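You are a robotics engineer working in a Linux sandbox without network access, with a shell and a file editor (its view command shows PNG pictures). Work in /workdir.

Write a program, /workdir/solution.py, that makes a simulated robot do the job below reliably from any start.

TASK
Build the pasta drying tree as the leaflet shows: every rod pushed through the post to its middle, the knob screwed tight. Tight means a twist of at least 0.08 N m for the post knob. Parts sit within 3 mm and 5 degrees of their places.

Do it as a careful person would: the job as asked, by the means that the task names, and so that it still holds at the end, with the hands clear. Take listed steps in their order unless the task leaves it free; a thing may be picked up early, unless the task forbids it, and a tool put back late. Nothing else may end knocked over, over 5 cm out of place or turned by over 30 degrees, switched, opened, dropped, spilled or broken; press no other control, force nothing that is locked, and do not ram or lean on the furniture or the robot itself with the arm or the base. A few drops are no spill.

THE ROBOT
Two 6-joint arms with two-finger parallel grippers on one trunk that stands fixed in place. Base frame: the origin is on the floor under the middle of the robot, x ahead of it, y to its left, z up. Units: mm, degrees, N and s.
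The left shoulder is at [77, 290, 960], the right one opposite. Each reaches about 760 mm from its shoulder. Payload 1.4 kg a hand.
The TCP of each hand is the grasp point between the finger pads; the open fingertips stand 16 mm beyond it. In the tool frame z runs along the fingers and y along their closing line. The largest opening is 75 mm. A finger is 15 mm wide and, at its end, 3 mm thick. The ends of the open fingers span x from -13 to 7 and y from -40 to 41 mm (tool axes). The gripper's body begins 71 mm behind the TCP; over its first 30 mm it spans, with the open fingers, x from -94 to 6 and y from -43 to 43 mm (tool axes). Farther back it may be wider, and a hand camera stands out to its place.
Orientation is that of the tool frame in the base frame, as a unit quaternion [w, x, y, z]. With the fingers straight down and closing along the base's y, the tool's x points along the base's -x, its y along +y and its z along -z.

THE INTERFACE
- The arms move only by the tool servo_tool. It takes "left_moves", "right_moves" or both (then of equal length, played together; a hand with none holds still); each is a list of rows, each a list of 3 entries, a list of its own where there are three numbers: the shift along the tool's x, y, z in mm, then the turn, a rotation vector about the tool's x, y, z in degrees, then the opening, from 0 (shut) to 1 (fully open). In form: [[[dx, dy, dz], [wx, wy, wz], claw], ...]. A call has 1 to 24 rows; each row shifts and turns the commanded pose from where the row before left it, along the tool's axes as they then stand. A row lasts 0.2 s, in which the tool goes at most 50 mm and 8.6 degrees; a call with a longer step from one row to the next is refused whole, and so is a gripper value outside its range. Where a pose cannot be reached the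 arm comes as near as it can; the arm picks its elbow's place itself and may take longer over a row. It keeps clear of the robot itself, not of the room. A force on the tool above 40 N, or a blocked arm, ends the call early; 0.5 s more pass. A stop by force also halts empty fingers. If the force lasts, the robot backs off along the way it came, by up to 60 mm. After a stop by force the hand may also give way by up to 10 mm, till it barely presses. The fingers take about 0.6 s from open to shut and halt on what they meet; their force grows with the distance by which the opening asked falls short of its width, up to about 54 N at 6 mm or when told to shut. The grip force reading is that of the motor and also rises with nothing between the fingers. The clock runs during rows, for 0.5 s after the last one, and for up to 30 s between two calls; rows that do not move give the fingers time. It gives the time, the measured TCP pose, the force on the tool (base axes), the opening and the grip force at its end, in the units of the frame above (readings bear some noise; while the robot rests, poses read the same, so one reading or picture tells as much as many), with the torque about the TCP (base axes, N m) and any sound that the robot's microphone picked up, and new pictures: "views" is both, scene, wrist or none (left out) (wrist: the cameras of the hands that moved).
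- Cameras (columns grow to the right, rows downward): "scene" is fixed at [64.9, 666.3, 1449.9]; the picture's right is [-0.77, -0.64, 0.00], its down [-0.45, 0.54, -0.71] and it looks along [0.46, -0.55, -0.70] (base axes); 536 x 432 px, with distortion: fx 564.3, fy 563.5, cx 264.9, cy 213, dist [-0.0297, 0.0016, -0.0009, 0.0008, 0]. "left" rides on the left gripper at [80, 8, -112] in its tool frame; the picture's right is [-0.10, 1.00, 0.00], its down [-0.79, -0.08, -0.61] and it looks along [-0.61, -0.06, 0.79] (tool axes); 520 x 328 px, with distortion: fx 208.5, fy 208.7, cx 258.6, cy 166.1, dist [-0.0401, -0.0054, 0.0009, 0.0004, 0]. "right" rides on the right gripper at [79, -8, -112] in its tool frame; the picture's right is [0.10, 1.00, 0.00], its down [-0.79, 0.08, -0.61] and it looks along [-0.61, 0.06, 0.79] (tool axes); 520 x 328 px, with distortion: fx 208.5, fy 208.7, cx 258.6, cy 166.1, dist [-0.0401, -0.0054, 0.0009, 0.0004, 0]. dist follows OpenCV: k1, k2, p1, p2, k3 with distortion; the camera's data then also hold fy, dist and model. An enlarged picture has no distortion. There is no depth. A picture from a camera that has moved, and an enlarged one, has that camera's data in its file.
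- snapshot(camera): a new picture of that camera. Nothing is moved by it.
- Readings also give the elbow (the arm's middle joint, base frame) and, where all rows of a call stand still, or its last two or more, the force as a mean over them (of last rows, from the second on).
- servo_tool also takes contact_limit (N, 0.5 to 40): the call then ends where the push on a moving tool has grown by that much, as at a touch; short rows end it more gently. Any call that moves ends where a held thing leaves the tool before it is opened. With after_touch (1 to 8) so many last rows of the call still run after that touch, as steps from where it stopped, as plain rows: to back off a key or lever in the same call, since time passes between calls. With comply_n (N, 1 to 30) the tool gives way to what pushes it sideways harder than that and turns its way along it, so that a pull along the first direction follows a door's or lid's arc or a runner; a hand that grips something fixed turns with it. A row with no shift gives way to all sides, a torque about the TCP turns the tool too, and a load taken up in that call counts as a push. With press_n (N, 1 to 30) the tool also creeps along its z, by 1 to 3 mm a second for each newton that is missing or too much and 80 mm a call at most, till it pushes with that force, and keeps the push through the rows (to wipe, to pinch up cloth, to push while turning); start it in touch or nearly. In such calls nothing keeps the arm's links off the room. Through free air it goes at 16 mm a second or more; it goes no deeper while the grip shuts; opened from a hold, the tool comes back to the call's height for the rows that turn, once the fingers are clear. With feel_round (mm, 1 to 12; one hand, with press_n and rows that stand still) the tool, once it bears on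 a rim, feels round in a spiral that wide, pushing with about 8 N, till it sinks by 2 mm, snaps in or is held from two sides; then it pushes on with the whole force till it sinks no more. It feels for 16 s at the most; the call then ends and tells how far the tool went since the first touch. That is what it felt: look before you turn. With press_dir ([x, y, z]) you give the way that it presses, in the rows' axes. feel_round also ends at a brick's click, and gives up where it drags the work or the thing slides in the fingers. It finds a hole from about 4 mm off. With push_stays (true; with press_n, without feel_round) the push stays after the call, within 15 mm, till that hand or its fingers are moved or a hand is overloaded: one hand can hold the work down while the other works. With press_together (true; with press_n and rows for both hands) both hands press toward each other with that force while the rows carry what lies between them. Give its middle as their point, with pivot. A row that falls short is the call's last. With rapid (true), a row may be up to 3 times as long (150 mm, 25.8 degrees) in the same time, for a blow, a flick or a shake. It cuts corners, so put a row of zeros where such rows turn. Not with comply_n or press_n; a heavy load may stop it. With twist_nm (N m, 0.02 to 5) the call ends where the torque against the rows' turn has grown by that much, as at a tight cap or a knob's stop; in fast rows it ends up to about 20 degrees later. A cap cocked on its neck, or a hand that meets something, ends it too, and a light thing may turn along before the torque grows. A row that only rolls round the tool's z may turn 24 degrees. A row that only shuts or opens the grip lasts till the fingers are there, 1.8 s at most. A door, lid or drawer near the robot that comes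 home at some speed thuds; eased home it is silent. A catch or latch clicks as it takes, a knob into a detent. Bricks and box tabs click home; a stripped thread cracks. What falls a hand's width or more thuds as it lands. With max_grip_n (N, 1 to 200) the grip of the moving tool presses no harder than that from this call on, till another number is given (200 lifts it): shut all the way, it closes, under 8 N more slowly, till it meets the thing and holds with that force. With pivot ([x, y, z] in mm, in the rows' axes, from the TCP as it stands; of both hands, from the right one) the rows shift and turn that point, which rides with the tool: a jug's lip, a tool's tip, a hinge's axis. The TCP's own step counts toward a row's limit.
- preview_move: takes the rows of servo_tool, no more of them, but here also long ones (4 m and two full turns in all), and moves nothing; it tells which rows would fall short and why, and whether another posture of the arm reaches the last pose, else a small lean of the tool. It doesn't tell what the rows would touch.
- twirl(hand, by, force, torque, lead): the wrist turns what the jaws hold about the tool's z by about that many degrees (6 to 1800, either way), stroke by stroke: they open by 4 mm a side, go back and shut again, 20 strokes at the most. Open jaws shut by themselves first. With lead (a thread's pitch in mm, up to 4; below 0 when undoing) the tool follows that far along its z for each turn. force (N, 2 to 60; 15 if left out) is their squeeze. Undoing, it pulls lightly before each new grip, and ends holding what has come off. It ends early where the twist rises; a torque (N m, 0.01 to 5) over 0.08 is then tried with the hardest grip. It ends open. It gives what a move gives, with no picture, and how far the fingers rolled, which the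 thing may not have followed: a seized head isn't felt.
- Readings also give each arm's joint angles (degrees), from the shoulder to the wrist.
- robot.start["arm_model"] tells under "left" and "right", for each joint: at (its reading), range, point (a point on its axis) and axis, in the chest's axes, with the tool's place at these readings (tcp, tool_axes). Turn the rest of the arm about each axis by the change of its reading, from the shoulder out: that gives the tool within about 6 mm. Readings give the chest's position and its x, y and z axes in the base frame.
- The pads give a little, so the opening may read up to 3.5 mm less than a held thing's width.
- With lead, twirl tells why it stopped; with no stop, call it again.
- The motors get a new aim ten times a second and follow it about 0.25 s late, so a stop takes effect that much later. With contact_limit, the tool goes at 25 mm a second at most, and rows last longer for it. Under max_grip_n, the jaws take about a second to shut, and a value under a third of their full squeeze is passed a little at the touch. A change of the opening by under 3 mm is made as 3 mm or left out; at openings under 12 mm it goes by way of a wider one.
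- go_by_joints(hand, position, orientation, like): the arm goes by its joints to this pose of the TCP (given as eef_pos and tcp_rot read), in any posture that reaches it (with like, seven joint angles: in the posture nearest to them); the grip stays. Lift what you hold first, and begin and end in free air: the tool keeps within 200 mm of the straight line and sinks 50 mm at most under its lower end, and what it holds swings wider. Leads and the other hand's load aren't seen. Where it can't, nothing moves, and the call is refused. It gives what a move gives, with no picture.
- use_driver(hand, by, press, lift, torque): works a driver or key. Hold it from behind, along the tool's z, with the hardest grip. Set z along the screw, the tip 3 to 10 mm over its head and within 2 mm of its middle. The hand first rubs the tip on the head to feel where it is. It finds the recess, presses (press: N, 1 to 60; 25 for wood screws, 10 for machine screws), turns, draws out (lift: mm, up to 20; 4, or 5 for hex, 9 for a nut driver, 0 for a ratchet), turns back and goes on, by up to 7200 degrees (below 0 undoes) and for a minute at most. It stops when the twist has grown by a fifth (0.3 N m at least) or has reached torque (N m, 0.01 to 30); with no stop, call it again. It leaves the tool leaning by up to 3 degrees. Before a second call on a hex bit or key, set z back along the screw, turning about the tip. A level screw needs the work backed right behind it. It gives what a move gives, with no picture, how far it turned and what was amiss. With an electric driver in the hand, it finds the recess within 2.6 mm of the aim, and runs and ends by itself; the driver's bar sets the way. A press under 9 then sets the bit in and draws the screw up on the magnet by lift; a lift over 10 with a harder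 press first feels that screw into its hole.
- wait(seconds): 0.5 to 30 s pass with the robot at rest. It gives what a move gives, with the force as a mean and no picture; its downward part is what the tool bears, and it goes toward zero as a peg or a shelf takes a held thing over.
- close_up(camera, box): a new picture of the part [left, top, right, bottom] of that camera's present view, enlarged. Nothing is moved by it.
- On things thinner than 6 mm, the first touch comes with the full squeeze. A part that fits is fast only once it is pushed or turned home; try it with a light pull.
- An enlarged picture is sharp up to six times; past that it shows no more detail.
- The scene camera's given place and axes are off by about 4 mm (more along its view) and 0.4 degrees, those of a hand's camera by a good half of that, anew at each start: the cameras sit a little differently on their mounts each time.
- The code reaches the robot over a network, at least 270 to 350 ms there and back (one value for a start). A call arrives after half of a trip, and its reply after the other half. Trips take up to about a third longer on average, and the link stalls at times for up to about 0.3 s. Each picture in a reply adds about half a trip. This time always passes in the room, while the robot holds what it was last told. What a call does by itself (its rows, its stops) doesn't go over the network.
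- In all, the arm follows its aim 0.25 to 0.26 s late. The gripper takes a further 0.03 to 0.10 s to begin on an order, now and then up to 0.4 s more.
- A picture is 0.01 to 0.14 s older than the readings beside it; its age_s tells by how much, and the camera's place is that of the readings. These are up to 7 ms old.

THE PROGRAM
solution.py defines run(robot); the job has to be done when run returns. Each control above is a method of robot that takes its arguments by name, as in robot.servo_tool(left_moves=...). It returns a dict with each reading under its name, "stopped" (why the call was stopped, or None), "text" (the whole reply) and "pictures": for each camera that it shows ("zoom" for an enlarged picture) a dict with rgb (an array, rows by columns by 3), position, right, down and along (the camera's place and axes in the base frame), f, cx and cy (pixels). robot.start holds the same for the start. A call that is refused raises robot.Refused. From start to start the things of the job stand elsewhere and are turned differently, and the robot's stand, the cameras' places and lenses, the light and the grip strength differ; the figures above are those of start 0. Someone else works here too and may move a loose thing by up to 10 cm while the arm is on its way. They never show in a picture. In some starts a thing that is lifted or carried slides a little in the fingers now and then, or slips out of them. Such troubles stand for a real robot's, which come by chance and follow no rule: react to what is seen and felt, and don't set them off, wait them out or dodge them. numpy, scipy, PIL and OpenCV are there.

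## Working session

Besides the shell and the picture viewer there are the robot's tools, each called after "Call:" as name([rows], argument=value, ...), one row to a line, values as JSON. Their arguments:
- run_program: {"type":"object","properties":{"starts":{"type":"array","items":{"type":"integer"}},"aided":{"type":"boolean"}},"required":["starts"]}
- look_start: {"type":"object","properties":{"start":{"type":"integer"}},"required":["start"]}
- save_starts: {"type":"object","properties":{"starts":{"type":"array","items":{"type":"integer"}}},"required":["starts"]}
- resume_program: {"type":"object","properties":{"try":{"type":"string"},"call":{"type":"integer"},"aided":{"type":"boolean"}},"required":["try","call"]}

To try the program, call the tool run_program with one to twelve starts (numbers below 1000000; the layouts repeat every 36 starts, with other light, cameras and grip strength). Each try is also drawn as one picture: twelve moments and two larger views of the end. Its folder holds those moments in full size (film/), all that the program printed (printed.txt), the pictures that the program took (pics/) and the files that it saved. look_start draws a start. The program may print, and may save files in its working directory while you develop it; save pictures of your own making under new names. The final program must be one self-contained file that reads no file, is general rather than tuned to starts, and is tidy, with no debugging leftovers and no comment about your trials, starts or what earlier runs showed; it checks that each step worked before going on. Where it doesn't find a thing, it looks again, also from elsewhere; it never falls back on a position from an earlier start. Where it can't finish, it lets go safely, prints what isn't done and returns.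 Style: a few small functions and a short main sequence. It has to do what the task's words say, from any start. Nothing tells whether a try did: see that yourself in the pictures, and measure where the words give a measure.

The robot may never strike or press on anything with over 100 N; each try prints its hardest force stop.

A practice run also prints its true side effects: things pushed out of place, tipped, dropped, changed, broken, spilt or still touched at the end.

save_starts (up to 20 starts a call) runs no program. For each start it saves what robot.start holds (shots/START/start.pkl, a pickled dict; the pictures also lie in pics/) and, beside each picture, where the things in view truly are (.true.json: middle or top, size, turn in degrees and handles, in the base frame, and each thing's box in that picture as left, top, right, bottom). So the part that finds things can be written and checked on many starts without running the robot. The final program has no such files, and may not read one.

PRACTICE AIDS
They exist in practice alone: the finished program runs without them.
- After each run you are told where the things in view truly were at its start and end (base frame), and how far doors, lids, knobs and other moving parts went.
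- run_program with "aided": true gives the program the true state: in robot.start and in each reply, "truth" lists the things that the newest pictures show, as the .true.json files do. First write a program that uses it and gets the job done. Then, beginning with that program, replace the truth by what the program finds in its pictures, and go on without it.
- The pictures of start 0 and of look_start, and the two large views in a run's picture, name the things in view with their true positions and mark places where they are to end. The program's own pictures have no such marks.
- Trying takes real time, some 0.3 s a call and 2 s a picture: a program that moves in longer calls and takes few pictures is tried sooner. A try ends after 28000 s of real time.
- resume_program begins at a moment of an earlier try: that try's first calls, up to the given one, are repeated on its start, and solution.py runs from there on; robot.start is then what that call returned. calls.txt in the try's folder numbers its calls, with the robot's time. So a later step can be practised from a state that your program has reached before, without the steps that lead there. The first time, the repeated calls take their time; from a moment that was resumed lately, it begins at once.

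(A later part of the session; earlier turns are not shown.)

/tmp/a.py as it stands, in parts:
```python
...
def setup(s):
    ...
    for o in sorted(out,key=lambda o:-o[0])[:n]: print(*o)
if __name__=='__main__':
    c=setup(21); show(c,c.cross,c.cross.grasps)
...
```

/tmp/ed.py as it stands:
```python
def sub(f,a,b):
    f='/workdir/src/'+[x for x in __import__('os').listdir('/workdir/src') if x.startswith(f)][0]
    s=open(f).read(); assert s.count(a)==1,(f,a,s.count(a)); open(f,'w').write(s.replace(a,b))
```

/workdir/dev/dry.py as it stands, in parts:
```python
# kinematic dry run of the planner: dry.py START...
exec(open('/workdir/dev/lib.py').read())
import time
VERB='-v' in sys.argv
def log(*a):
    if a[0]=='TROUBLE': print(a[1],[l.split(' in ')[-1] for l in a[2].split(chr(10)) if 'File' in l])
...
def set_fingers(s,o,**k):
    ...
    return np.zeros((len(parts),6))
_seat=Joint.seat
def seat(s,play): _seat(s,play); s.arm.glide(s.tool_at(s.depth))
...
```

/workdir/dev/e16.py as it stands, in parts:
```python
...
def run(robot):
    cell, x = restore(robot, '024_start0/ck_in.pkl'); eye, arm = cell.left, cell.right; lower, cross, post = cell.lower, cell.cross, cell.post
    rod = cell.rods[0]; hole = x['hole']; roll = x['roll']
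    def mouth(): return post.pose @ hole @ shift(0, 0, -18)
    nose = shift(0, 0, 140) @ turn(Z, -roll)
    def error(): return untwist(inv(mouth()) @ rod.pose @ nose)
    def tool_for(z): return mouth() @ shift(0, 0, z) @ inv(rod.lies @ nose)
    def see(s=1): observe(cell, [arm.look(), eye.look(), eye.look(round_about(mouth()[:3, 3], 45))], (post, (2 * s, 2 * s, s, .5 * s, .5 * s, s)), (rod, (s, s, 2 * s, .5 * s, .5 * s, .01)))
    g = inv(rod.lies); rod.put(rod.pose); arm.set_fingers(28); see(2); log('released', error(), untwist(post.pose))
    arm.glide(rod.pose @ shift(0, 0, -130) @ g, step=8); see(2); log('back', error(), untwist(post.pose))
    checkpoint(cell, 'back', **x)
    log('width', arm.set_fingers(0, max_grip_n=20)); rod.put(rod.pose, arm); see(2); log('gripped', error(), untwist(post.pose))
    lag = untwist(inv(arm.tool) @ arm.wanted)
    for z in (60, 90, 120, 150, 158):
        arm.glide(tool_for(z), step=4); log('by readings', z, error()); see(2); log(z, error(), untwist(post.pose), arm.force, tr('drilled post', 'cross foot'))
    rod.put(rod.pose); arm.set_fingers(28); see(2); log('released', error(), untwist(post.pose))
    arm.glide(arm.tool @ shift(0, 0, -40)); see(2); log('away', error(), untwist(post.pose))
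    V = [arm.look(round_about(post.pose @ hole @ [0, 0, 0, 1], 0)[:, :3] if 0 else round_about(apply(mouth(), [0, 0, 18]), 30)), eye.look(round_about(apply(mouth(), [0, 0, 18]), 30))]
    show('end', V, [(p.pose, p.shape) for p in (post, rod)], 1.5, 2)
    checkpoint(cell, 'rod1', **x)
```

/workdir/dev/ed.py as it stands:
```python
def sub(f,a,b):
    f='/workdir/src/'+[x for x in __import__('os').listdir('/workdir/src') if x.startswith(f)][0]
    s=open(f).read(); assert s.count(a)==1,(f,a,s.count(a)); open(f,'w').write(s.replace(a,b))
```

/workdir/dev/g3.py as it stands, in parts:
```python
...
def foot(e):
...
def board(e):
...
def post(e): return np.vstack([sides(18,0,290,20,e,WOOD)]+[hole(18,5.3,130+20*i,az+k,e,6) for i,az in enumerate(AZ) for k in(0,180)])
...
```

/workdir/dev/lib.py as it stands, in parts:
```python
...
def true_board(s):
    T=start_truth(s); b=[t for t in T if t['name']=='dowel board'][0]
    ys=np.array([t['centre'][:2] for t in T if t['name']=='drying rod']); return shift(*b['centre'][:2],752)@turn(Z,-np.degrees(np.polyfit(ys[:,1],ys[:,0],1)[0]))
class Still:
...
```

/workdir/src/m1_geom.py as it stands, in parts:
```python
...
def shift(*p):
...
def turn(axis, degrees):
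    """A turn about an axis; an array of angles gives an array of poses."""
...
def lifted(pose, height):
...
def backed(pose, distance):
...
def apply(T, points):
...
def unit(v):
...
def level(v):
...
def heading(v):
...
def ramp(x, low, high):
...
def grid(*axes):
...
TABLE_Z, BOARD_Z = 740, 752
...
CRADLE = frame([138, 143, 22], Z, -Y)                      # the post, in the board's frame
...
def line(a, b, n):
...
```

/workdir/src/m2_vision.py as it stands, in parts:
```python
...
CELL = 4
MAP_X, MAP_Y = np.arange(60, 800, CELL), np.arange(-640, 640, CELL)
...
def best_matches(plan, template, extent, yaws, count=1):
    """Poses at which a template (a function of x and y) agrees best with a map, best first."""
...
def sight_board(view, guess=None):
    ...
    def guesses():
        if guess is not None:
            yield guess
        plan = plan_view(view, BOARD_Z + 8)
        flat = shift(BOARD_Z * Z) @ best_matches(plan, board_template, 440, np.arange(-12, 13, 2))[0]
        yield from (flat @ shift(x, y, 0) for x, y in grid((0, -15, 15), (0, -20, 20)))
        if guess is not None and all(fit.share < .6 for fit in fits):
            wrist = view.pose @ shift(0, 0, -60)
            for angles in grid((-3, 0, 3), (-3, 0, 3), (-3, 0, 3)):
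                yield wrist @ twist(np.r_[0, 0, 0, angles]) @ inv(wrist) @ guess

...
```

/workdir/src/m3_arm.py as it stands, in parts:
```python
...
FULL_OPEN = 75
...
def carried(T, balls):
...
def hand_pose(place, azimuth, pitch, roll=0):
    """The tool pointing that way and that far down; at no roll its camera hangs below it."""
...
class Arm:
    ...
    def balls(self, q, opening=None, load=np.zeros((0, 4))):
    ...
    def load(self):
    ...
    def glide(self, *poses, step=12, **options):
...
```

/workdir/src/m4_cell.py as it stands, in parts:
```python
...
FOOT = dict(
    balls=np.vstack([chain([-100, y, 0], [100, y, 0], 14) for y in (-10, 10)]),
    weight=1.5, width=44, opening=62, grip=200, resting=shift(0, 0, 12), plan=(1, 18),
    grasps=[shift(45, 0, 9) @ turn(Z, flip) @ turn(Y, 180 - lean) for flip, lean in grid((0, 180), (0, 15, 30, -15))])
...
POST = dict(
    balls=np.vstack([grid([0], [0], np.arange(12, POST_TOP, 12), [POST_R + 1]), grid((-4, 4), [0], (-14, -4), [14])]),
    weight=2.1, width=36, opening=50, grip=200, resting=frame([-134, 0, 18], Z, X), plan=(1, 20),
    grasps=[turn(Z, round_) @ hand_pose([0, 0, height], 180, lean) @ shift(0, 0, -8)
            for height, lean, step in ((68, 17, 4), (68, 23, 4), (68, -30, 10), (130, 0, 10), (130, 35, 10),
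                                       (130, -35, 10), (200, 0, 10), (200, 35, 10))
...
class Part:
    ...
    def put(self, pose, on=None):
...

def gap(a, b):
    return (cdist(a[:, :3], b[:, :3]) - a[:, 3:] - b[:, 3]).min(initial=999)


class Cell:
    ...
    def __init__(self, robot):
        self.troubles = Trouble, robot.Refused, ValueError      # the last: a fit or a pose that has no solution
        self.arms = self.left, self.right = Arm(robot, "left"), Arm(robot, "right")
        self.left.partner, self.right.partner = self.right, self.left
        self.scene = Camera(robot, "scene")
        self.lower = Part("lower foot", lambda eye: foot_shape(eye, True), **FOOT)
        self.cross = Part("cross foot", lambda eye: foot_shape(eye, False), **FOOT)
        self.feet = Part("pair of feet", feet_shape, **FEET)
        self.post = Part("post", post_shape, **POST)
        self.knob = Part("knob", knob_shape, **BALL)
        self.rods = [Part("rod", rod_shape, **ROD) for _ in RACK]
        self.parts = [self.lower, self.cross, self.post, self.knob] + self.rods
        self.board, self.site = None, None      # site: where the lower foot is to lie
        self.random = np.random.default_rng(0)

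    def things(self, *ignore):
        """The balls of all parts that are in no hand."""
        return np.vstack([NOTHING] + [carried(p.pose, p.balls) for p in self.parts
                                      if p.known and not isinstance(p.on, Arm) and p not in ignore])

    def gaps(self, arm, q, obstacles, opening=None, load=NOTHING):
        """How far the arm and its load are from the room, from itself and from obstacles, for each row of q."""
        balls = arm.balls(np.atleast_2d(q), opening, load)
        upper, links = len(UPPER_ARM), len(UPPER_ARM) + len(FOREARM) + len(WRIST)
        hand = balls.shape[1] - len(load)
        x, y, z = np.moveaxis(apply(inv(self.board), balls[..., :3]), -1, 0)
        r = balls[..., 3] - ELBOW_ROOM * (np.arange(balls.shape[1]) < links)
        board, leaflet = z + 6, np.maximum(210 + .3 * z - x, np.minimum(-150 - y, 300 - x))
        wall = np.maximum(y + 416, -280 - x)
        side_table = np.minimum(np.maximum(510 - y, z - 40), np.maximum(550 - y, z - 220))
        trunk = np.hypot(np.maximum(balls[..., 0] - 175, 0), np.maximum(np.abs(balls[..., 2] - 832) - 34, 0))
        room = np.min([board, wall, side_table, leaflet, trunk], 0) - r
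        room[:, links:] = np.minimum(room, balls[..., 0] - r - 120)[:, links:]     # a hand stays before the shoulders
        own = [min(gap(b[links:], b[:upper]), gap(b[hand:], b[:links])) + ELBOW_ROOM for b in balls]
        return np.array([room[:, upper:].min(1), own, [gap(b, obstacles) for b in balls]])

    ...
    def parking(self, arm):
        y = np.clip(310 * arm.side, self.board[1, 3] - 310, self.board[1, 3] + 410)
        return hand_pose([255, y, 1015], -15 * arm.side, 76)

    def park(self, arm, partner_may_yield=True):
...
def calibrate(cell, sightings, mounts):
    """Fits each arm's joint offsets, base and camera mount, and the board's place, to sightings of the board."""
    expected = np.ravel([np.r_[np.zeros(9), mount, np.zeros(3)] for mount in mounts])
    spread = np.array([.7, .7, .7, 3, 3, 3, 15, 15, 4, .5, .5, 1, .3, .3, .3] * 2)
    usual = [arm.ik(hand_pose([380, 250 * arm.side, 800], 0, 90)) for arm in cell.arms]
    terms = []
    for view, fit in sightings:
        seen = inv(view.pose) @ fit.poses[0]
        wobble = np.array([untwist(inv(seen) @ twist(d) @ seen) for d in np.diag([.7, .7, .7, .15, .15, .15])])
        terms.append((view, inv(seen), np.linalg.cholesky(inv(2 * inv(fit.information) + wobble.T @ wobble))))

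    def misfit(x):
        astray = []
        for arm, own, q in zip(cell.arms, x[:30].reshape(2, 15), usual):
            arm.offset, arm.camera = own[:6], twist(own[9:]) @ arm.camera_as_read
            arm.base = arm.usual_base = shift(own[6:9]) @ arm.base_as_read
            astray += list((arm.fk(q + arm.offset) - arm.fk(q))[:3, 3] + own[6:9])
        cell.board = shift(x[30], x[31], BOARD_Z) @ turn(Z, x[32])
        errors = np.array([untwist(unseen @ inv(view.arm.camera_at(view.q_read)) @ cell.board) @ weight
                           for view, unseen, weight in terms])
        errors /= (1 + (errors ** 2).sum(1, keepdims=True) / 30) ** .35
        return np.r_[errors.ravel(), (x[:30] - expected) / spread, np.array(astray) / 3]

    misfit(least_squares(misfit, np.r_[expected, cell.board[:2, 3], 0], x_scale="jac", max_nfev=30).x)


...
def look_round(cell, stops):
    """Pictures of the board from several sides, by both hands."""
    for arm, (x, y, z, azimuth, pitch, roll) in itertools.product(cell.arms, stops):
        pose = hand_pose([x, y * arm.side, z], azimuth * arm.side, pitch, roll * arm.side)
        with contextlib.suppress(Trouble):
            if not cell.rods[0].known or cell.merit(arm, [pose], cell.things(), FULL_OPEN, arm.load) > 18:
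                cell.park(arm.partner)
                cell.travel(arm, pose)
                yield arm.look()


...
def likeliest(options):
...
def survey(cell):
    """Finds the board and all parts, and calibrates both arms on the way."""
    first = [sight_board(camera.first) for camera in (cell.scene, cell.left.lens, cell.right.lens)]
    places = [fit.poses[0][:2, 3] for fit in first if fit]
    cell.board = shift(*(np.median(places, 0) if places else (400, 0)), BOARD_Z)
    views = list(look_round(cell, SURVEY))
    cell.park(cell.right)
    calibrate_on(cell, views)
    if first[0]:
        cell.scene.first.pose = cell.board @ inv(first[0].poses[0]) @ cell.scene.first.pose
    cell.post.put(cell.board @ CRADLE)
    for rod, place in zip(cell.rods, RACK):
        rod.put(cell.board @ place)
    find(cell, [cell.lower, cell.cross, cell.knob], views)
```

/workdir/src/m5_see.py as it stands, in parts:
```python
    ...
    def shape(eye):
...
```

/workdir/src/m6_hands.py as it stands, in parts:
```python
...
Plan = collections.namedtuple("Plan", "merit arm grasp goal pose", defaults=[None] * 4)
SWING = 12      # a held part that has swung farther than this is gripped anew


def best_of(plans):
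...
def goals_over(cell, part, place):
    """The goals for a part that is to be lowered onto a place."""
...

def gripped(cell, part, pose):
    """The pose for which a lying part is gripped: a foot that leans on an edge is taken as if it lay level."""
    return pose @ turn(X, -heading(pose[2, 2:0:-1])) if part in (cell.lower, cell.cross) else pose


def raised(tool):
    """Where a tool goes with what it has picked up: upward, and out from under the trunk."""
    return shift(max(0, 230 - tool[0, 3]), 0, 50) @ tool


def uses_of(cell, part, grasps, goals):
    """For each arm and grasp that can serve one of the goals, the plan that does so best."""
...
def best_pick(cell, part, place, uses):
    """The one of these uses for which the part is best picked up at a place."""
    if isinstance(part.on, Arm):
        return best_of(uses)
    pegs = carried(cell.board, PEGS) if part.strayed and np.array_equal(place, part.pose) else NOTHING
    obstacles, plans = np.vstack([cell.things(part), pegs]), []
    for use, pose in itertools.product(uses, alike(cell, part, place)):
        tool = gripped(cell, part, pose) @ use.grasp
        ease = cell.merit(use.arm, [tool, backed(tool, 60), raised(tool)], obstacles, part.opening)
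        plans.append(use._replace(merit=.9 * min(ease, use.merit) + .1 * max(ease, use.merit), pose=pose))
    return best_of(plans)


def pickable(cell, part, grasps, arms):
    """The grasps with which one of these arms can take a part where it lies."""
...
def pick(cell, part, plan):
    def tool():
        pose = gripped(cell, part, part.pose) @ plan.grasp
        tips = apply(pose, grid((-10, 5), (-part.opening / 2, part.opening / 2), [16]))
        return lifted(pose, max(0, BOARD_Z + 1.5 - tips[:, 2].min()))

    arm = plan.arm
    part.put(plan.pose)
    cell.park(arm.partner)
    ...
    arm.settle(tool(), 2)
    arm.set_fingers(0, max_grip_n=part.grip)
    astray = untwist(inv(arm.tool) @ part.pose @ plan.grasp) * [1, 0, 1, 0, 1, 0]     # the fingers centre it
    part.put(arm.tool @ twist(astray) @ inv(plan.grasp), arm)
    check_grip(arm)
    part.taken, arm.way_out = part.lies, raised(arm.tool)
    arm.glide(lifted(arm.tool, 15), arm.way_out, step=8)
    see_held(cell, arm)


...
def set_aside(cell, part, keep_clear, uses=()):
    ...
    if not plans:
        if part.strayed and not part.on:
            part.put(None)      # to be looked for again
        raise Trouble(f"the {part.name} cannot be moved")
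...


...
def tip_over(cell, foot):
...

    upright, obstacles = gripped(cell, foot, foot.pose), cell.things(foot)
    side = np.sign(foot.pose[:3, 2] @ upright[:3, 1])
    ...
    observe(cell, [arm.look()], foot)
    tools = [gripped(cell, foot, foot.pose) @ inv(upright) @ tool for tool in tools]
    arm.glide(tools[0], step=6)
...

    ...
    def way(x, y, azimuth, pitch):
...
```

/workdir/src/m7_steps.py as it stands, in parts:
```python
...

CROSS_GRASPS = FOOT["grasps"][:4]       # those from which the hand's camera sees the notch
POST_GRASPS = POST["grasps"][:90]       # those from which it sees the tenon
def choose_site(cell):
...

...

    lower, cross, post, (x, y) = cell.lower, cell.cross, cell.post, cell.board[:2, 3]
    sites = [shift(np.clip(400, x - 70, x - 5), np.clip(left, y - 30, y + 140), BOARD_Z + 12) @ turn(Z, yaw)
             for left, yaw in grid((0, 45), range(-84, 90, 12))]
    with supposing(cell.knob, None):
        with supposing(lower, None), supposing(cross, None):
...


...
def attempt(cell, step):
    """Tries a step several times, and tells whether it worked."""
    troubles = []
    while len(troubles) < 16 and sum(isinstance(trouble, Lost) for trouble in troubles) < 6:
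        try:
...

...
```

```bash
cd /workdir; python3 - <<'E'
import cv2, numpy as np, glob, json
ims=[]
for s,cam in ((22,'scene'),(21,'scene'),(22,'left'),(22,'right')):
    f=f'/workdir/shots/{s}/pics/000_{cam}.png'
    im=cv2.imread(f); j=json.load(open(f[:-4]+'.json')); K=1.5; im=cv2.resize(im,None,fx=K,fy=K)
    im=np.uint8(255*(im/255.)**.6)
    R=np.array([j['right'],j['down'],j['along']]); c=np.array(j['position'])
    def P(p):
        v=R@(np.array(p,float)-c); u=v[:2]/max(v[2],1); u=u*(1+j['dist'][0]*min(u@u,2)); return (int(K*(j['cx']+j['f']*u[0])),int(K*(j['cy']+j['f']*u[1])))
    def L(a,b,col):
        pts=[P(p) for p in np.linspace(a,b,20) if (R@(p-c))[2]>60]
        for p,q in zip(pts,pts[1:]): cv2.line(im,p,q,col,1)
    for z,col in ((866,(0,0,255)),(798,(0,255,0))):
        L((175,-500,z),(175,450,z),col); L((175,450,z),(-100,450,z),col)
    if s==22:
        a=np.radians(46); B=lambda x,y,z:(307+x*np.cos(a)-y*np.sin(a),369+x*np.sin(a)+y*np.cos(a),z)
        for z in (752,950): L(B(300,-416,z),B(-280,-416,z),(255,0,0)); L(B(-280,-416,z),B(-280,-800,z),(255,255,0))
    ims.append(im)
w=ims[0].shape[1]
b=[cv2.copyMakeBorder(i,0,0,0,w-i.shape[1],0) for i in ims[2:]]
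cv2.imwrite('/tmp/v.jpg',np.vstack([np.hstack(ims[:2]),np.hstack(b)]))
E
grep -n "stopped\|force" runs/053_start22/calls.txt | head; ls runs/053_start22 runs/053_start22/pics | head -20; sed -n 76,199p src/m3_arm.py
```

```text
runs/053_start22:
calls.txt
film
film.png
pics
printed.txt
solution.py

runs/053_start22/pics:
000_left.json
000_left.png
000_right.json
000_right.png
000_scene.json
000_scene.png
026_left.json
026_left.png
031_left.json
031_left.png
038_left.json
    def ik(self, T):
        """The joint angles for a pose; not a number where it is too far."""
        hand = inv(self.base) @ T @ inv(FLANGE)
        swing = heading(hand[:3, 3])
        hand = turn(Z, -swing) @ hand
        pitch, yaw, roll = Rotation.from_matrix(hand[:3, :3]).as_euler("YZX", degrees=True)
        x, _, z = hand[:3, 3] - [20, 0, 0] - 74 * turn(Y, pitch)[:3, 0]
        a, b, c = 264, np.hypot(245, 60), np.hypot(x, z)
        if not 30 < c < a + b:
            return np.full(6, np.nan)
        lean = heading([z, x]) - np.degrees(np.arccos((a * a + c * c - b * b) / (2 * a * c)))
        bend = heading([245, 60]) + np.degrees(np.arccos((c * c - a * a - b * b) / (2 * a * b)))
        return np.array([-self.side * swing, lean, bend, wrap(pitch - lean - bend + 90),
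                         90 + self.side * yaw, -self.side * roll])

    def slack(self, q):
        """How many degrees the joints are from the ends of their ranges, or how many mm the arm from being straight."""
        read = np.nan_to_num(q, nan=999) - self.offset
        bent = (read[..., 2] - 14) ** 2 / 50
        return np.minimum(np.minimum(read - JOINT_RANGE[:, 0], JOINT_RANGE[:, 1] - read).min(-1), bent)

    def balls(self, q, opening=None, load=np.zeros((0, 4))):
        hand = np.vstack([hand_balls(self.opening if opening is None else opening, self.side), load])
        links = [link + [0, 0, 0, ELBOW_ROOM] for link in (UPPER_ARM, FOREARM, WRIST)]
        return np.concatenate([carried(T, balls) for T, balls in zip(self.links(q), [*links, hand])], -2)

    @property
    def load(self):
        return carried(self.holds.lies, self.holds.balls) if self.holds else np.zeros((0, 4))

    def bulk(self):
        return self.balls(self.q, load=self.load)

    def take_reading(self, reply):
        w, x, y, z = reply[self.name + "_tcp_rot"]
        self.as_read = shift(reply[self.name + "_eef_pos"])
        self.as_read[:3, :3] = Rotation.from_quat([x, y, z, w]).as_matrix()
        self.q_read = self.ik(self.base @ inv(self.base_as_read) @ self.as_read)
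        self.width = reply[self.name + "_width"]
        self.force = np.array(reply[self.name + "_wrist_force"]) #dev

    @property
    def q(self):
        return self.q_read + self.offset

    @property
    def tool(self):
        return self.fk(self.q)

    def sag(self, q):
        """How far each joint has to be set off to bear what the hand holds, and to press as it should."""
        loads = [self.press] if self.press else []
        if self.holds:
            loads.append((apply(self.holds.lies, self.holds.balls[:, :3].mean(0)), self.holds.weight * Z))
        tools = self.fk(q + np.eye(7, 6))
        work = sum((tools @ [*point, 1])[:, :3] @ force for point, force in loads) + np.zeros(7)
        return np.degrees(work[:6] - work[6]) / 1000 / STIFFNESS

    def plan(self, path):
        """Adds rows that lead the joints along a path, each a dead band ahead of where it is wanted."""
        for q in np.asarray(path) - self.offset:
            self.lead = np.clip(self.lead + 6 * (q - self.goal), -DEAD_BAND, DEAD_BAND)
            aim = self.base_as_read @ inv(self.base) @ self.fk(q + self.lead + self.sag(q + self.offset))
            step = untwist(inv(self.aim) @ aim)
            count = int(max(norm(step[:3]) / 48, norm(step[3:]) / 8.3)) + 1
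            for left in range(count, 0, -1):
                step = (untwist(inv(self.aim) @ aim) / left).round(4)
                self.rows.append([step[:3].tolist(), step[3:].tolist(), self.opening / FULL_OPEN])
                self.aim = self.aim @ twist(step)
            self.doubt = min(1, self.doubt + np.abs(q - self.goal).max() / 60)
            self.goal = q

    def play(self, path, preview=False, **options):
        """Moves along a path. A row that falls short would lead all later ones astray, so none may follow it."""
        self.plan(path)
        rows, self.rows, self.doubt, key = self.rows, [], max(self.doubt, .3), self.name + "_moves"
        for first in range(0, len(rows), 24):
            ahead = rows[:-3][first:first + 24]
            if preview and ahead and "fall short" in self.robot.preview_move(**{key: ahead})["text"]:
                self.halt("its way is barred")
            reply = self.robot.servo_tool(**{key: rows[first:first + 24]}, **options)
            self.take_reading(reply)
            self.partner.take_reading(reply)
            if reply["stopped"] or "out of reach" in reply["text"] and rows[first + 24:]:
                self.halt(reply["stopped"] or "it fell short")
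            if "out of reach" in reply["text"]:
                self.confirm()

    def rest(self):
        self.aim, self.goal, self.lead = self.as_read, self.q_read, np.zeros(6)

    def halt(self, why):
        self.rest()
        self.confirm()
        raise Trouble(f"the {self.name} arm was stopped: {why}")

    def confirm(self):
        """States the commanded pose outright, for a long chain of steps drifts; failing that, the present pose."""
        astray = untwist(inv(self.as_read) @ self.aim)
        if norm(astray[:3]) > 45 or norm(astray[3:]) > 12:
            self.halt("it is far from its aim")
        for _ in range(2):
            x, y, z, w = Rotation.from_matrix(self.aim[:3, :3]).as_quat()
            try:
                return self.take_reading(self.robot.go_by_joints(
                    hand=self.name, position=self.aim[:3, 3].tolist(), orientation=[w, x, y, z]))
            except self.robot.Refused:
                self.rest()

    @property
    def wanted(self):
        return self.fk(self.goal + self.offset)

    def straight(self, poses, step):
        """Joint angles along straight lines through the poses, so many mm a row."""
        path = []
        for A, B in zip(poses, poses[1:]):
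            move = untwist(inv(A) @ B)
            count = int(max(norm(move[:3]), 4 * norm(move[3:])) / step) + 1
            path += [self.ik(A @ twist(move * (k + 1) / count)) for k in range(count)]
        if self.slack(np.array(path)).min() < -1.5:
            raise Trouble(f"out of the {self.name} arm's reach")
```

View /tmp/v.jpg

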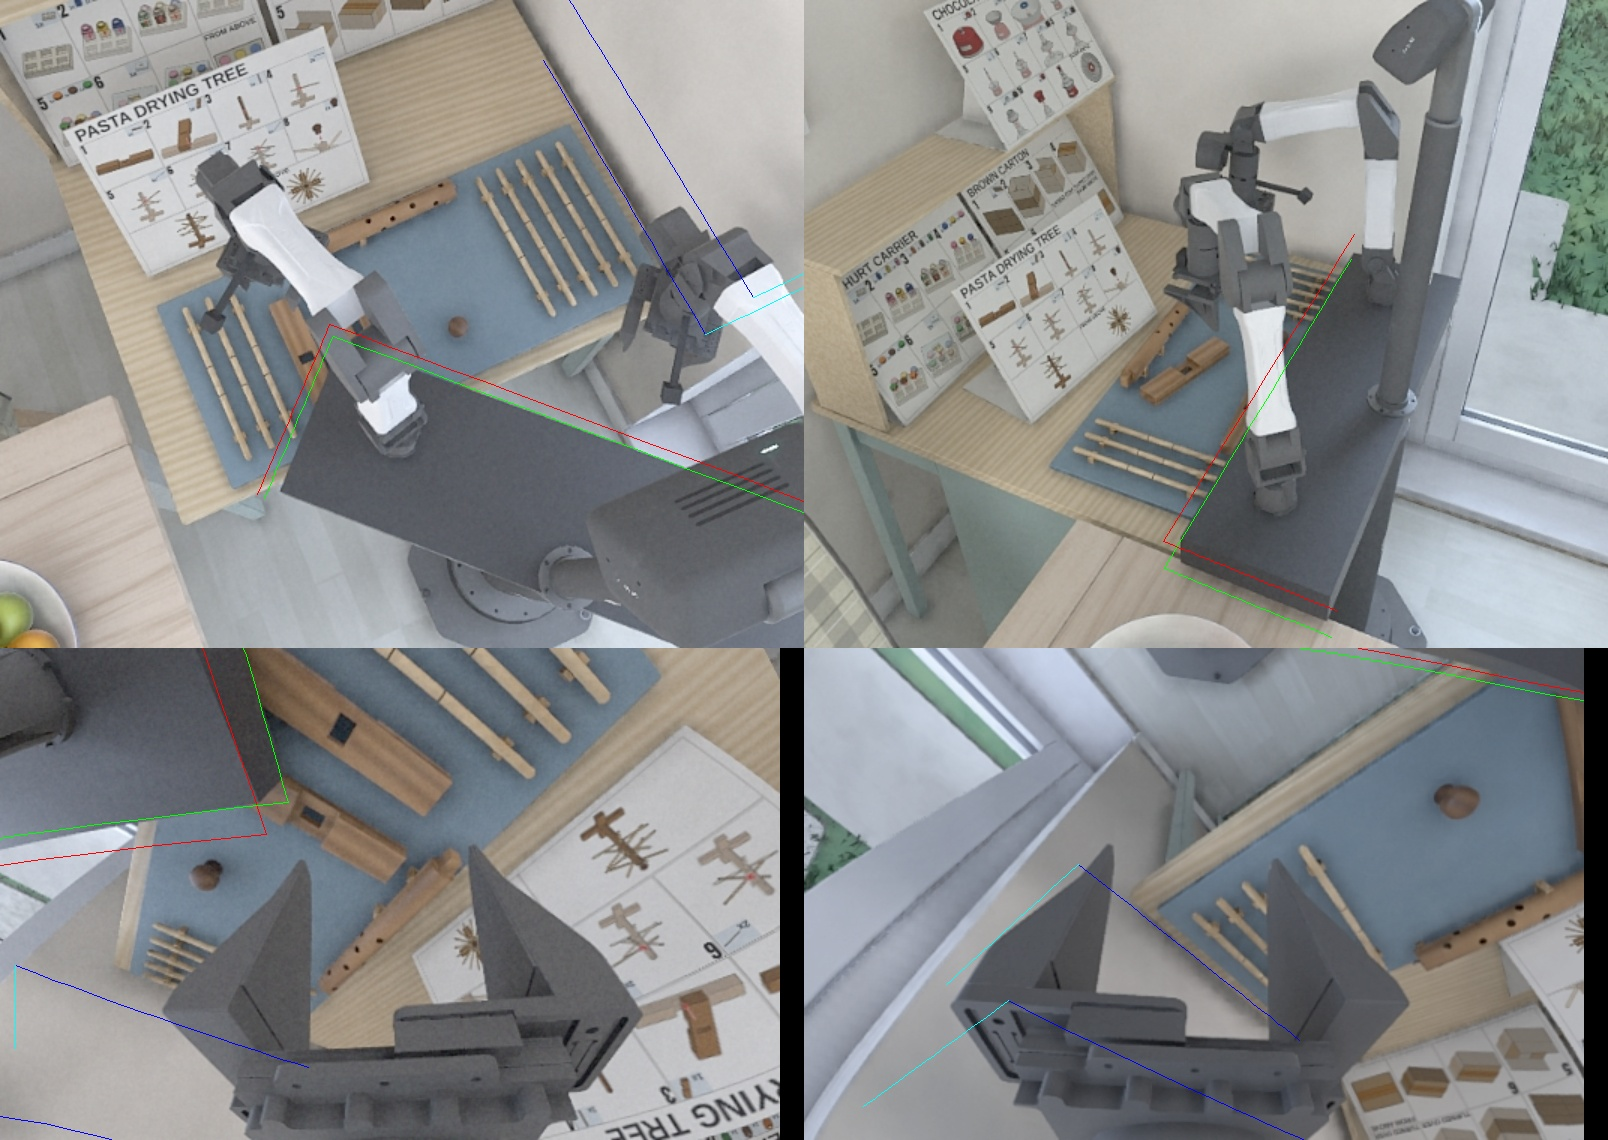

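```bash
cd /workdir; python3 - <<'E'
import numpy as np, json
def ray(s,cam,u,v):
    j=json.load(open(f'/workdir/shots/{s}/pics/000_{cam}.json')); R=np.array([j['right'],j['down'],j['along']])
    d=np.array([(u/1.5-j['cx'])/j['f'],(v/1.5-j['cy'])/j['f']]); d=d/(1+j['dist'][0]*d@d)
    return np.array(j['position']),R.T@np.r_[d,1]
a=np.radians(46); toB=lambda p:np.round([(p[0]-307)*np.cos(a)+(p[1]-369)*np.sin(a),-(p[0]-307)*np.sin(a)+(p[1]-369)*np.cos(a),p[2]])
for cam,u,v in (('scene',622,397),('right',334,89),('right',60,380),('right',180,230),('scene',795,262),('scene',680,355)):
    c,d=ray(22,cam,u,v)
    n=np.array([-np.sin(a),np.cos(a),0]); t=(-445-(c-[307,369,0])@n)/(d@n)
    print(cam,'floor',toB(c-d*c[2]/d[2]),'wall plane',toB(c+t*d))
E
sed -n 195,222p src/m2_vision.py; sed -n 262,275p src/m6_hands.py; sed -n 296,388p src/m6_hands.py
```

```text
scene floor [-261. -485.    0.] wall plane [-270. -445.  122.]
right floor [-302. -426.    0.] wall plane [-298. -445.  -82.]
right floor [ -296. -3153.     0.] wall plane [-343. -445.  991.]
right floor [ -350. -1313.     0.] wall plane [-348. -445.  832.]
scene floor [ -137. -1086.     0.] wall plane [-271. -445. 1043.]
scene floor [-229. -675.    0.] wall plane [-275. -445.  548.]

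CELL = 4
MAP_X, MAP_Y = np.arange(60, 800, CELL), np.arange(-640, 640, CELL)
MAP = grid(MAP_X, MAP_Y, [0])


def plan_view(view, z):
    """The picture's colour classes as a map of the level z."""
    return view.colours((MAP + z * Z).reshape(len(MAP_X), -1, 3))


def best_matches(plan, template, extent, yaws, count=1):
    """Poses at which a template (a function of x and y) agrees best with a map, best first."""
    ticks = np.arange(-extent, extent + 1, CELL)
    cells = grid(ticks, ticks, [0])
    scores = []
    for yaw in yaws:
        kernel = template(*apply(turn(Z, -yaw), cells).T[:2]).reshape(len(ticks), len(ticks), -1)
        scores.append(sum(cv2.filter2D(np.float32(plan[..., c]), -1, np.float32(kernel[..., c]),
                                       borderType=cv2.BORDER_CONSTANT) for c in range(plan.shape[2])))
    scores, found = np.array(scores), []
    for _ in range(count):
        k, i, j = np.unravel_index(scores.argmax(), scores.shape)
        found.append(shift(MAP_X[i], MAP_Y[j], 0) @ turn(Z, yaws[k]))
        scores[:, max(0, i - 8):i + 9, max(0, j - 8):j + 9] = -np.inf
    return found


    stages = [swung(part, a) for a in np.linspace(0, np.copysign(2.5, angle) - angle, 6)]
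    obstacles = np.vstack([cell.things(), carried(cell.board, PEGS)])
    trials = cell.random.uniform((-140, -250, -130, 40), (140, 250, 130, 140), (3000, 4))
    merit, tools = likeliest(way(*trial) for trial in trials)
    log('swing back', part.name, round(angle), round(merit)) #dev
    if merit > 0:
        cell.park(arm.partner)
        cell.travel(arm, lifted(tools[0], 40))
        arm.glide(*tools, step=6)
        part.lies, arm.way_out = stages[-1], raised(arm.tool)
        arm.glide(arm.way_out)
        see_held(cell, arm)


class Joint:
    """A held part whose nose has to go into a mouth on another part; both have their z along that way."""

    def __init__(self, cell, part, nose, base, goal, depth):
        self.cell, self.part, self.nose, self.base, self.goal, self.depth = cell, part, nose, base, goal, depth
        self.arm, self.eye = part.on, part.on.partner
        self.mouth_on_base = inv(base.pose) @ backed(goal[0] @ nose, depth)

    @property
    def mouth(self):
        return self.base.pose @ self.mouth_on_base

    @property
    def error(self):
        return untwist(inv(self.mouth) @ self.part.pose @ self.nose)

    def tool_at(self, depth, lean=np.eye(4)):
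        return self.mouth @ lean @ shift(0, 0, depth) @ inv(self.part.lies @ self.nose)

    def station_eye(self, ways):
        """Takes the other hand's camera to where it sees the mouth from one of these directions."""
        watch(self.cell, self.arm, [pose @ inv(self.part.lies) for pose in self.goal], self.part.opening,
              apply(self.mouth, [0, 0, -8]), ways, carried(self.goal[0], self.part.balls))

    def see(self, guesses=(), also=()):
        check_grip(self.arm)
        views = [self.arm.look(), self.eye.look(), self.eye.look(round_about(self.mouth[:3, 3], 45))]
        observe(self.cell, views, self.base, *also, self.part, guesses=guesses)
        log('   joint', self.error, self.arm.force) #dev

    def line_up(self, gap, tolerance, lean=np.eye(4)):
        """Brings the nose squarely before the mouth."""
        arm = self.arm
        if abs(swing_of(self.part)) >= SWING:
            raise Trouble(f"the {self.part.name} has swung in the hand")
        run_up = arm.run_up(self.tool_at(-gap - 12, lean), self.tool_at(-gap, lean))
        lags = [untwist(inv(arm.tool) @ arm.wanted)]
        for k in range(16):
            spare = 0 if k and norm(self.error[:2]) < 3 else 3
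            arm.close_in(self.tool_at(-gap - spare, lean) @ twist(np.mean(lags[-3:], 0)), run_up)
            lags.append(untwist(inv(arm.tool) @ arm.wanted))
            log('   by readings', self.error) #dev
            allowed = 0 if spare else tolerance + .05 * k
            if norm(self.error[:2]) < allowed or k % 3 == 2:
                self.see()
                if norm(self.error[:2]) < allowed:
                    return
        raise Trouble(f"the {self.part.name} cannot be lined up")

    def seat(self, play):
        """Feels the way into the mouth, which takes hold after some play, and presses the part home lightly."""
        arm, way, stalls = self.arm, self.mouth[:3, 2], 0
        arm.glide(shift(way * (play + 7 - self.error[2])) @ arm.wanted, step=2)
        self.see()
        before = play + .5
        while self.error[2] < self.depth - 1.2:
            depth, entered = self.error[2], self.error[2] > play + 2
            if depth > before + 1.5:
                wriggle = [self.tool_at(min(depth + 8, self.depth + 1), turn(Z, a)) for a in (0, 1.5, -1.5, 0)]
            elif (stalls := stalls + 1) > 3:
                raise Trouble(f"the {self.part.name} does not go in")
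            else:
                arm.press = (self.part.lies @ self.nose)[:3, 3], (2.5 if entered else 1.2) * way
                wriggle = [self.tool_at(depth + 3, shift(stalls * ray) @ turn(Z, 2.5 * ray[0]))
                           for ray in [0 * Z, *circle(6), 0 * Z]]
            arm.glide(*wriggle, step=2 if arm.press else 4)
            arm.press, before = None, depth
            self.see()
        arm.glide(self.tool_at(self.depth + 2), step=2)

    def let_go(self):
        self.part.put(self.mouth @ shift(0, 0, self.error[2]) @ inv(self.nose), self.base)
        self.arm.set_fingers(self.part.opening)


def slot_in(cell, part, grasps, base, home, nose, depth, play=0):
    """Fetches a part and lowers it into its place on the base; gives the pose in which it then sits."""
    goal = fetch(cell, part, grasps, goals_over(cell, part, base.pose @ home))
    joint = Joint(cell, part, shift(0, 0, nose) @ turn(X, 180), base, goal, depth)
    cell.travel(joint.arm, joint.tool_at(-22))
    own_sight = level((joint.mouth - joint.arm.tool @ joint.arm.camera)[:3, 3])
    corners = [(base.pose @ turn(Z, a))[:3, 0] for a in (45, 135, 225, 315)]
    joint.station_eye([corner + .6 * Z for corner in corners if abs(corner @ own_sight) < .85])
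    joint.see()
    joint.line_up(2, .8)
    joint.seat(play)
    joint.let_go()
    joint.arm.glide(backed(joint.arm.tool, CLEAR))
    observe(cell, [joint.arm.look(), joint.eye.look()], base, part)
    log('   seated', joint.error) #dev
    if abs(joint.error[2] - depth) > 2:
        raise Trouble(f"the {part.name} does not sit in its place")
    return joint.mouth @ shift(0, 0, depth) @ inv(joint.nose)
```

```bash
cd /workdir; grep -n "raised(\|gripped(" src/*.py | cut -c1-150; cat > /tmp/e.py <<'E'
exec(open('/workdir/dev/ed.py').read())
# --- finding a turned board
sub('m2','MAP_X, MAP_Y = np.arange(60, 800, CELL), np.arange(-640, 640, CELL)','MAP_X, MAP_Y = np.arange(-140, 800, CELL), np.arange(-800, 800, CELL)')
sub('m2','''        flat = shift(BOARD_Z * Z) @ best_matches(plan, board_template, 440, np.arange(-12, 13, 2))[0]
''','''        yaws = np.arange(-70, 71, 2) if guess is None else heading(guess[:3, 0]) + np.arange(-12, 13, 2)
        flat = shift(BOARD_Z * Z) @ best_matches(plan, board_template, 440, yaws)[0]
''')
sub('m4','''    places = [fit.poses[0][:2, 3] for fit in first if fit]
    cell.board = shift(*(np.median(places, 0) if places else (400, 0)), BOARD_Z)
''','''    rough = next((fit.poses[0] for fit in first if fit), shift(400, 0, 0))
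    cell.board = shift(*rough[:2, 3], BOARD_Z) @ turn(Z, heading(rough[:3, 0]))
''')
sub('m4','np.r_[expected, cell.board[:2, 3], 0]','np.r_[expected, cell.board[:2, 3], cell.yaw]')
sub('m4','''    def things(self, *ignore):''','''    @property
    def yaw(self):
        """How far the board is turned from lying squarely before the robot."""
        return heading(self.board[:3, 0])

    def with_board(self, pose, y):
        """A pose that is meant for a board lying squarely, turned with the board about a point between the shoulders."""
        return shift(60, y, 0) @ turn(Z, self.yaw) @ shift(-60, -y, 0) @ pose

    def things(self, *ignore):''')
sub('m4','''        y = np.clip(310 * arm.side, self.board[1, 3] - 310, self.board[1, 3] + 410)
        return hand_pose([255, y, 1015], -15 * arm.side, 76)
''','''        middle = self.board[:3, 3] @ self.board[:3, 1]
        y = np.clip(310 * arm.side, middle - 310, middle + 410)
        return self.with_board(hand_pose([255 + abs(self.yaw), y, 1015], -15 * arm.side, 76), 300 * arm.side)
''')
sub('m4','''        pose = hand_pose([x, y * arm.side, z], azimuth * arm.side, pitch, roll * arm.side)
        with contextlib.suppress(Trouble):
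            if not cell.rods[0].known or cell.merit(arm, [pose], cell.things(), FULL_OPEN, arm.load) > 18:
''','''        square = hand_pose([x, y * arm.side, z], azimuth * arm.side, pitch, roll * arm.side)
        poses = [cell.with_board(square, pivot * arm.side) for pivot in (0, 100, 200, 300)]
        merit, pose = likeliest((cell.merit(arm, [p], cell.things(), FULL_OPEN, arm.load), p) for p in poses)
        with contextlib.suppress(Trouble):
            if merit > 18 or not cell.rods[0].known:
''')
# --- the room
sub('m4','''        wall = np.maximum(y + 416, -280 - x)
''','''        wall = np.minimum(np.maximum(y + 416, -280 - x), y + 600)
''')
sub('m4','''        trunk = np.hypot(np.maximum(balls[..., 0] - 175, 0), np.maximum(np.abs(balls[..., 2] - 832) - 34, 0))
        room = np.min([board, wall, side_table, leaflet, trunk], 0) - r
        room[:, links:] = np.minimum(room, balls[..., 0] - r - 120)[:, links:]     # a hand stays before the shoulders
''','''        room = np.min([board, wall, side_table, leaflet + self.leeway, outside(balls, BEAM)], 0) - r
        room[:, links:] = np.minimum(room, outside(balls, SHOULDERS) - r - 20)[:, links:]
''')
sub('m4','''def gap(a, b):''','''BEAM = (-300, -450, 798), (175, 450, 866)       # corners of boxes round the robot's trunk
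SHOULDERS = (-999, -350, 0), (100, 350, 2000)


def outside(balls, box):
    return norm(balls[..., :3] - np.clip(balls[..., :3], *box), axis=-1)


def gap(a, b):''')
sub('m4','''        self.random = np.random.default_rng(0)
''','''        self.leeway = 0                         # how much of the margin before the leaflet is given up
        self.random = np.random.default_rng(0)
''')
sub('m6','''        if part.strayed and not part.on:
''','''        cell.leeway = min(cell.leeway + 6, 24)
        if part.strayed and not part.on:
''')
sub('m7','''    troubles = []
    while len(troubles) < 16''','''    troubles, cell.leeway = [], 0
    while len(troubles) < 16''')
# --- parts under the trunk
sub('m6','''def gripped(cell, part, pose):
    """The pose for which a lying part is gripped: a foot that leans on an edge is taken as if it lay level."""
    return pose @ turn(X, -heading(pose[2, 2:0:-1])) if part in (cell.lower, cell.cross) else pose


def raised(tool):
    """Where a tool goes with what it has picked up: upward, and out from under the trunk."""
    return shift(max(0, 230 - tool[0, 3]), 0, 50) @ tool
''','''def levelled(pose):
    return pose @ turn(X, -heading(pose[2, 2:0:-1]))


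def gripped(cell, part, pose):
    """The pose for which a part is gripped: a foot is taken as if it lay level, or leaned away from the trunk."""
    if part not in (cell.lower, cell.cross):
        return pose
    pose = levelled(pose)
    near = np.array([*pose[:2, 3], 832])
    return pose @ turn(X, -18 * ramp(-outside(near, BEAM), -65, -25) * unit(near - np.clip(near, *BEAM)) @ pose[:3, 1])


def draw_out(cell, part, pose):
    """The least level shift that takes a lifted part out from under the trunk and past the other things."""
    def free(way):
        stations = [carried(shift(share * way) @ lifted(pose, 18), part.balls) for share in (.5, 1)]
        return (outside(stations[1] + [0, 0, 40, 0], BEAM) - stations[1][:, 3]).min() > -5 and (
            not way.any() or min(gap(balls, cell.things(part)) for balls in stations) > 0)

    return next(filter(free, DRAWS), DRAWS[0])


def raised(tool):
    """Where a tool goes with what it has picked up: upward, and away from the trunk."""
    return shift(max(0, 230 - tool[0, 3]) * (abs(tool[1, 3]) < 480), 0, 50) @ tool
''')
sub('m6','''SWING = 12      # a held part that has swung farther than this is gripped anew
''','''SWING = 12      # a held part that has swung farther than this is gripped anew
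DRAWS = sorted(grid(range(0, 121, 15), range(-120, 121, 15), [0]), key=norm)
''')
sub('m6','''    obstacles, plans = np.vstack([cell.things(part), pegs]), []
''','''    obstacles, drawn, plans = np.vstack([cell.things(part), pegs]), shift(draw_out(cell, part, place)), []
''')
sub('m6','[tool, backed(tool, 60), raised(tool)], obstacles','[tool, backed(tool, 60), raised(drawn @ tool)], obstacles')
sub('m6','''    arm.set_fingers(0, max_grip_n=part.grip)
    astray =''','''    arm.set_fingers(0, max_grip_n=part.grip)
    drawn = shift(draw_out(cell, part, part.pose)) @ arm.tool
    astray =''')
sub('m6','''    part.taken, arm.way_out = part.lies, raised(arm.tool)
    arm.glide(lifted(arm.tool, 15), arm.way_out, step=8)
''','''    part.taken, arm.way_out = part.lies, raised(drawn)
    arm.glide(lifted(arm.tool, 15), lifted(drawn, 18), arm.way_out, step=8)
''')
sub('m6','upright, obstacles = gripped(cell, foot, foot.pose), cell.things(foot)','upright, obstacles = levelled(foot.pose), cell.things(foot)')
sub('m6','tools = [gripped(cell, foot, foot.pose) @ inv(upright) @ tool for tool in tools]','tools = [levelled(foot.pose) @ inv(upright) @ tool for tool in tools]')
# --- the site
sub('m7','''    lower, cross, post, (x, y) = cell.lower, cell.cross, cell.post, cell.board[:2, 3]
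    sites = [shift(np.clip(400, x - 70, x - 5), np.clip(left, y - 30, y + 140), BOARD_Z + 12) @ turn(Z, yaw)
             for left, yaw in grid((0, 45), range(-84, 90, 12))]
''','''    lower, cross, post = cell.lower, cell.cross, cell.post
    spots = np.clip(apply(inv(cell.board), grid([400], (0, 45), [0])), (-70, -30, 12), (-5, 140, 12))
    spots = FORCE if FORCE else spots #dev
    sites = [cell.board @ shift(spot) @ turn(Z, yaw) for spot, yaw in itertools.product(spots, range(-84, 90, 12))]
''')
sub('m7','''CROSS_GRASPS = FOOT''','''FORCE = None #dev
CROSS_GRASPS = FOOT''')
E
python3 /tmp/e.py; grep -n "^def unit" -A3 src/m1_geom.py; grep -n "^def shift" -A6 src/m1_geom.py
python3 - <<'E'
import re
p='/workdir/dev/lib.py'; s=open(p).read()
s=s.replace("return shift(*b['centre'][:2],752)@turn(Z,-np.degrees(np.polyfit(ys[:,1],ys[:,0],1)[0]))","return shift(*b['centre'][:2],752)@turn(Z,b['yaw']+90)")
open(p,'w').write(s)
p='/workdir/dev/dry.py'; s=open(p).read()
s=s.replace("VERB='-v' in sys.argv","VERB='-v' in sys.argv\nFORCE=eval(os.environ.get('FORCE','None'))").replace("import time","import time,os")
open(p,'w').write(s)
E
(timeout 280 python3 dev/dry.py 21 2>&1 | cut -c1-260 | head -12) & (timeout 280 python3 dev/dry.py 22 -v 2>&1 | cut -c1-200 | grep -v "joint\|by read" | head -40 > /tmp/o22); wait; cat /tmp/o22
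```

```text
src/m6_hands.py:26:def gripped(cell, part, pose):
src/m6_hands.py:31:def raised(tool):
src/m6_hands.py:60:        tool = gripped(cell, part, pose) @ use.grasp
src/m6_hands.py:61:        ease = cell.merit(use.arm, [tool, backed(tool, 60), raised(tool)], obstacles, part.opening)
src/m6_hands.py:102:        pose = gripped(cell, part, part.pose) @ plan.grasp
src/m6_hands.py:120:    part.taken, arm.way_out = part.lies, raised(arm.tool)
src/m6_hands.py:208:    upright, obstacles = gripped(cell, foot, foot.pose), cell.things(foot)
src/m6_hands.py:220:    tools = [gripped(cell, foot, foot.pose) @ inv(upright) @ tool for tool in tools]
src/m6_hands.py:271:        part.lies, arm.way_out = stages[-1], raised(arm.tool)
88:def unit(v):
89-    return v / np.maximum(norm(v, axis=-1, keepdims=True), 1e-9)
90-
91-
41:def shift(*p):
42-    T = np.eye(4)
43-    T[:3, 3] = p[0] if len(p) == 1 else p
44-    return T
45-
46-
47-def turn(axis, degrees):
Traceback (most recent call last):
  File "/workdir/dev/dry.py", line 60, in <module>
    if not attempt(cell,step): print('FAILED',name); break
           ~~~~~~~^^^^^^^^^^^
  File "/workdir/src/m7_steps.py", line 609, in attempt
    step(cell)
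    ~~~~^^^^^^
  File "/workdir/src/m7_steps.py", line 420, in true_rods
    crept = crept_rods(cell, limit)
  File "/workdir/src/m7_steps.py", line 363, in crept_rods
    strays, doubt = sight_rods(cell, azimuth)
                    ~~~~~~~~~~^^^^^^^^^^^^^^^
== choose the site
site [280.  297.8 764.    0.    0.   46. ] -41.912258514500984 -40 [17. 16.]
== lay the lower foot
aside from [273. 275. 752.] []
  to [457.3 322.2 752. ]
fetch lower foot left 16.8 [ 45.   0.   9.   0. 180.   0.]
== mount the cross foot
fetch cross foot left 15.6 [ 45.   0.   9.   0. 180.   0.]
   seated [ 0.  0. 24.  0. -0.  0.]
== stand the post
fetch post right -85.9 [  3.6   6.8  70.3 104.5  62.8 -77.3]
aside from [300.  567.6 774. ] [('right', 8), ('right', 21), ('right', 22), ('right', 24)]
  to [300.  567.6 774. ]
fetch post right -85.9 [  3.6   6.8  70.3 104.5  62.8 -77.3]
aside from [300.  567.6 774. ] [('right', 8), ('right', 21), ('right', 22), ('right', 24)]
  to [300.  567.6 774. ]
fetch post right -85.9 [  3.6   6.8  70.3 104.5  62.8 -77.3]
aside from [300.  567.6 774. ] [('right', 8), ('right', 21), ('right', 22), ('right', 24)]
  to [300.  567.6 774. ]
fetch post right -85.9 [  3.6   6.8  70.3 104.5  62.8 -77.3]
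aside from [300.  567.6 774. ] [('right', 8), ('right', 21), ('right', 22), ('right', 24)]
  to [300.  567.6 774. ]
the post cannot be brought to its place
the post cannot be brought to its place []
fetch post right -85.9 [  3.6   6.8  70.3 104.5  62.8 -77.3]
aside from [300.  567.6 774. ] [('right', 8), ('right', 21), ('right', 22), ('right', 24)]
  to [300.  567.6 774. ]
fetch post right -85.9 [  3.6   6.8  70.3 104.5  62.8 -77.3]
aside from [300.  567.6 774. ] [('right', 8), ('right', 21), ('right', 22), ('right', 24)]
  to [300.  567.6 774. ]
fetch post right -85.9 [  3.6   6.8  70.3 104.5  62.8 -77.3]
aside from [300.  567.6 774. ] [('right', 8), ('right', 21), ('right', 22), ('right', 24)]
  to [300.  567.6 774. ]
fetch post right -85.9 [  3.6   6.8  70.3 104.5  62.8 -77.3]
aside from [300.  567.6 774. ] [('right', 8), ('right', 21), ('right', 22), ('right', 24)]
  to [300.  567.6 774. ]
the post cannot be brought to its place
the post cannot be brought to its place []
fetch post right -85.9 [  3.6   6.8  70.3 104.5  62.8 -77.3]
aside from [300.  567.6 774. ] [('right', 8), ('right', 21), ('right', 22), ('right', 24)]
```

```bash
cd /workdir; sed -i 's/^_seat=Joint.seat/find_rings=lambda *a:False\n_seat=Joint.seat/' dev/dry.py; sed -i "s/^if __name__=='__main__':/if 0:/" /tmp/a.py; cp /tmp/a.py dev/setup.py; cat > /tmp/b.py <<'E'
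exec(open('/workdir/dev/setup.py').read())
cell=setup(22); post=cell.post; post.put(cell.board@CRADLE)
for p in (cell.lower,cell.cross,cell.knob): p.put(None)
pk=pickable(cell,post,POST_GRASPS,[cell.left]); print(len(pk),len(pickable(cell,post,POST['grasps'],[cell.right])))
for yb in (-90,-60,-30,60,140):
  row=[]
  for xb in (-70,-25,20):
    best=[]
    for yaw in range(-84,90,12):
        site=cell.board@shift(xb,yb,12)@turn(Z,yaw)
        u=uses_of(cell,post,pk[::3],goals_over(cell,post,lifted(site,12)))
        best.append((max([x.merit for x in u if x.arm is cell.left],default=-9),max([x.merit for x in u if x.arm is cell.right],default=-9)))
    row.append((np.round(site[:2,3]).tolist(),np.round(np.max(best,0)).tolist()))
  print(yb,row,flush=True)
E
time python3 /tmp/b.py
```

```text
44 0
-90 [([323.0, 256.0], [12.0, 32.0]), ([354.0, 288.0], [11.0, 32.0]), ([386.0, 321.0], [17.0, 32.0])]
-60 [([302.0, 277.0], [-9.0, 32.0]), ([333.0, 309.0], [10.0, 32.0]), ([364.0, 342.0], [16.0, 31.0])]
-30 [([280.0, 298.0], [-9.0, 32.0]), ([311.0, 330.0], [-9.0, 32.0]), ([342.0, 363.0], [14.0, 29.0])]
60 [([215.0, 360.0], [-9.0, 19.0]), ([246.0, 393.0], [-9, -9]), ([278.0, 425.0], [7.0, -9.0])]
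140 [([158.0, 416.0], [-9, -9]), ([189.0, 448.0], [-9, -9]), ([220.0, 481.0], [2.0, -9.0])]
real	0m8.184s
user	0m8.243s
sys	0m0.076s
```

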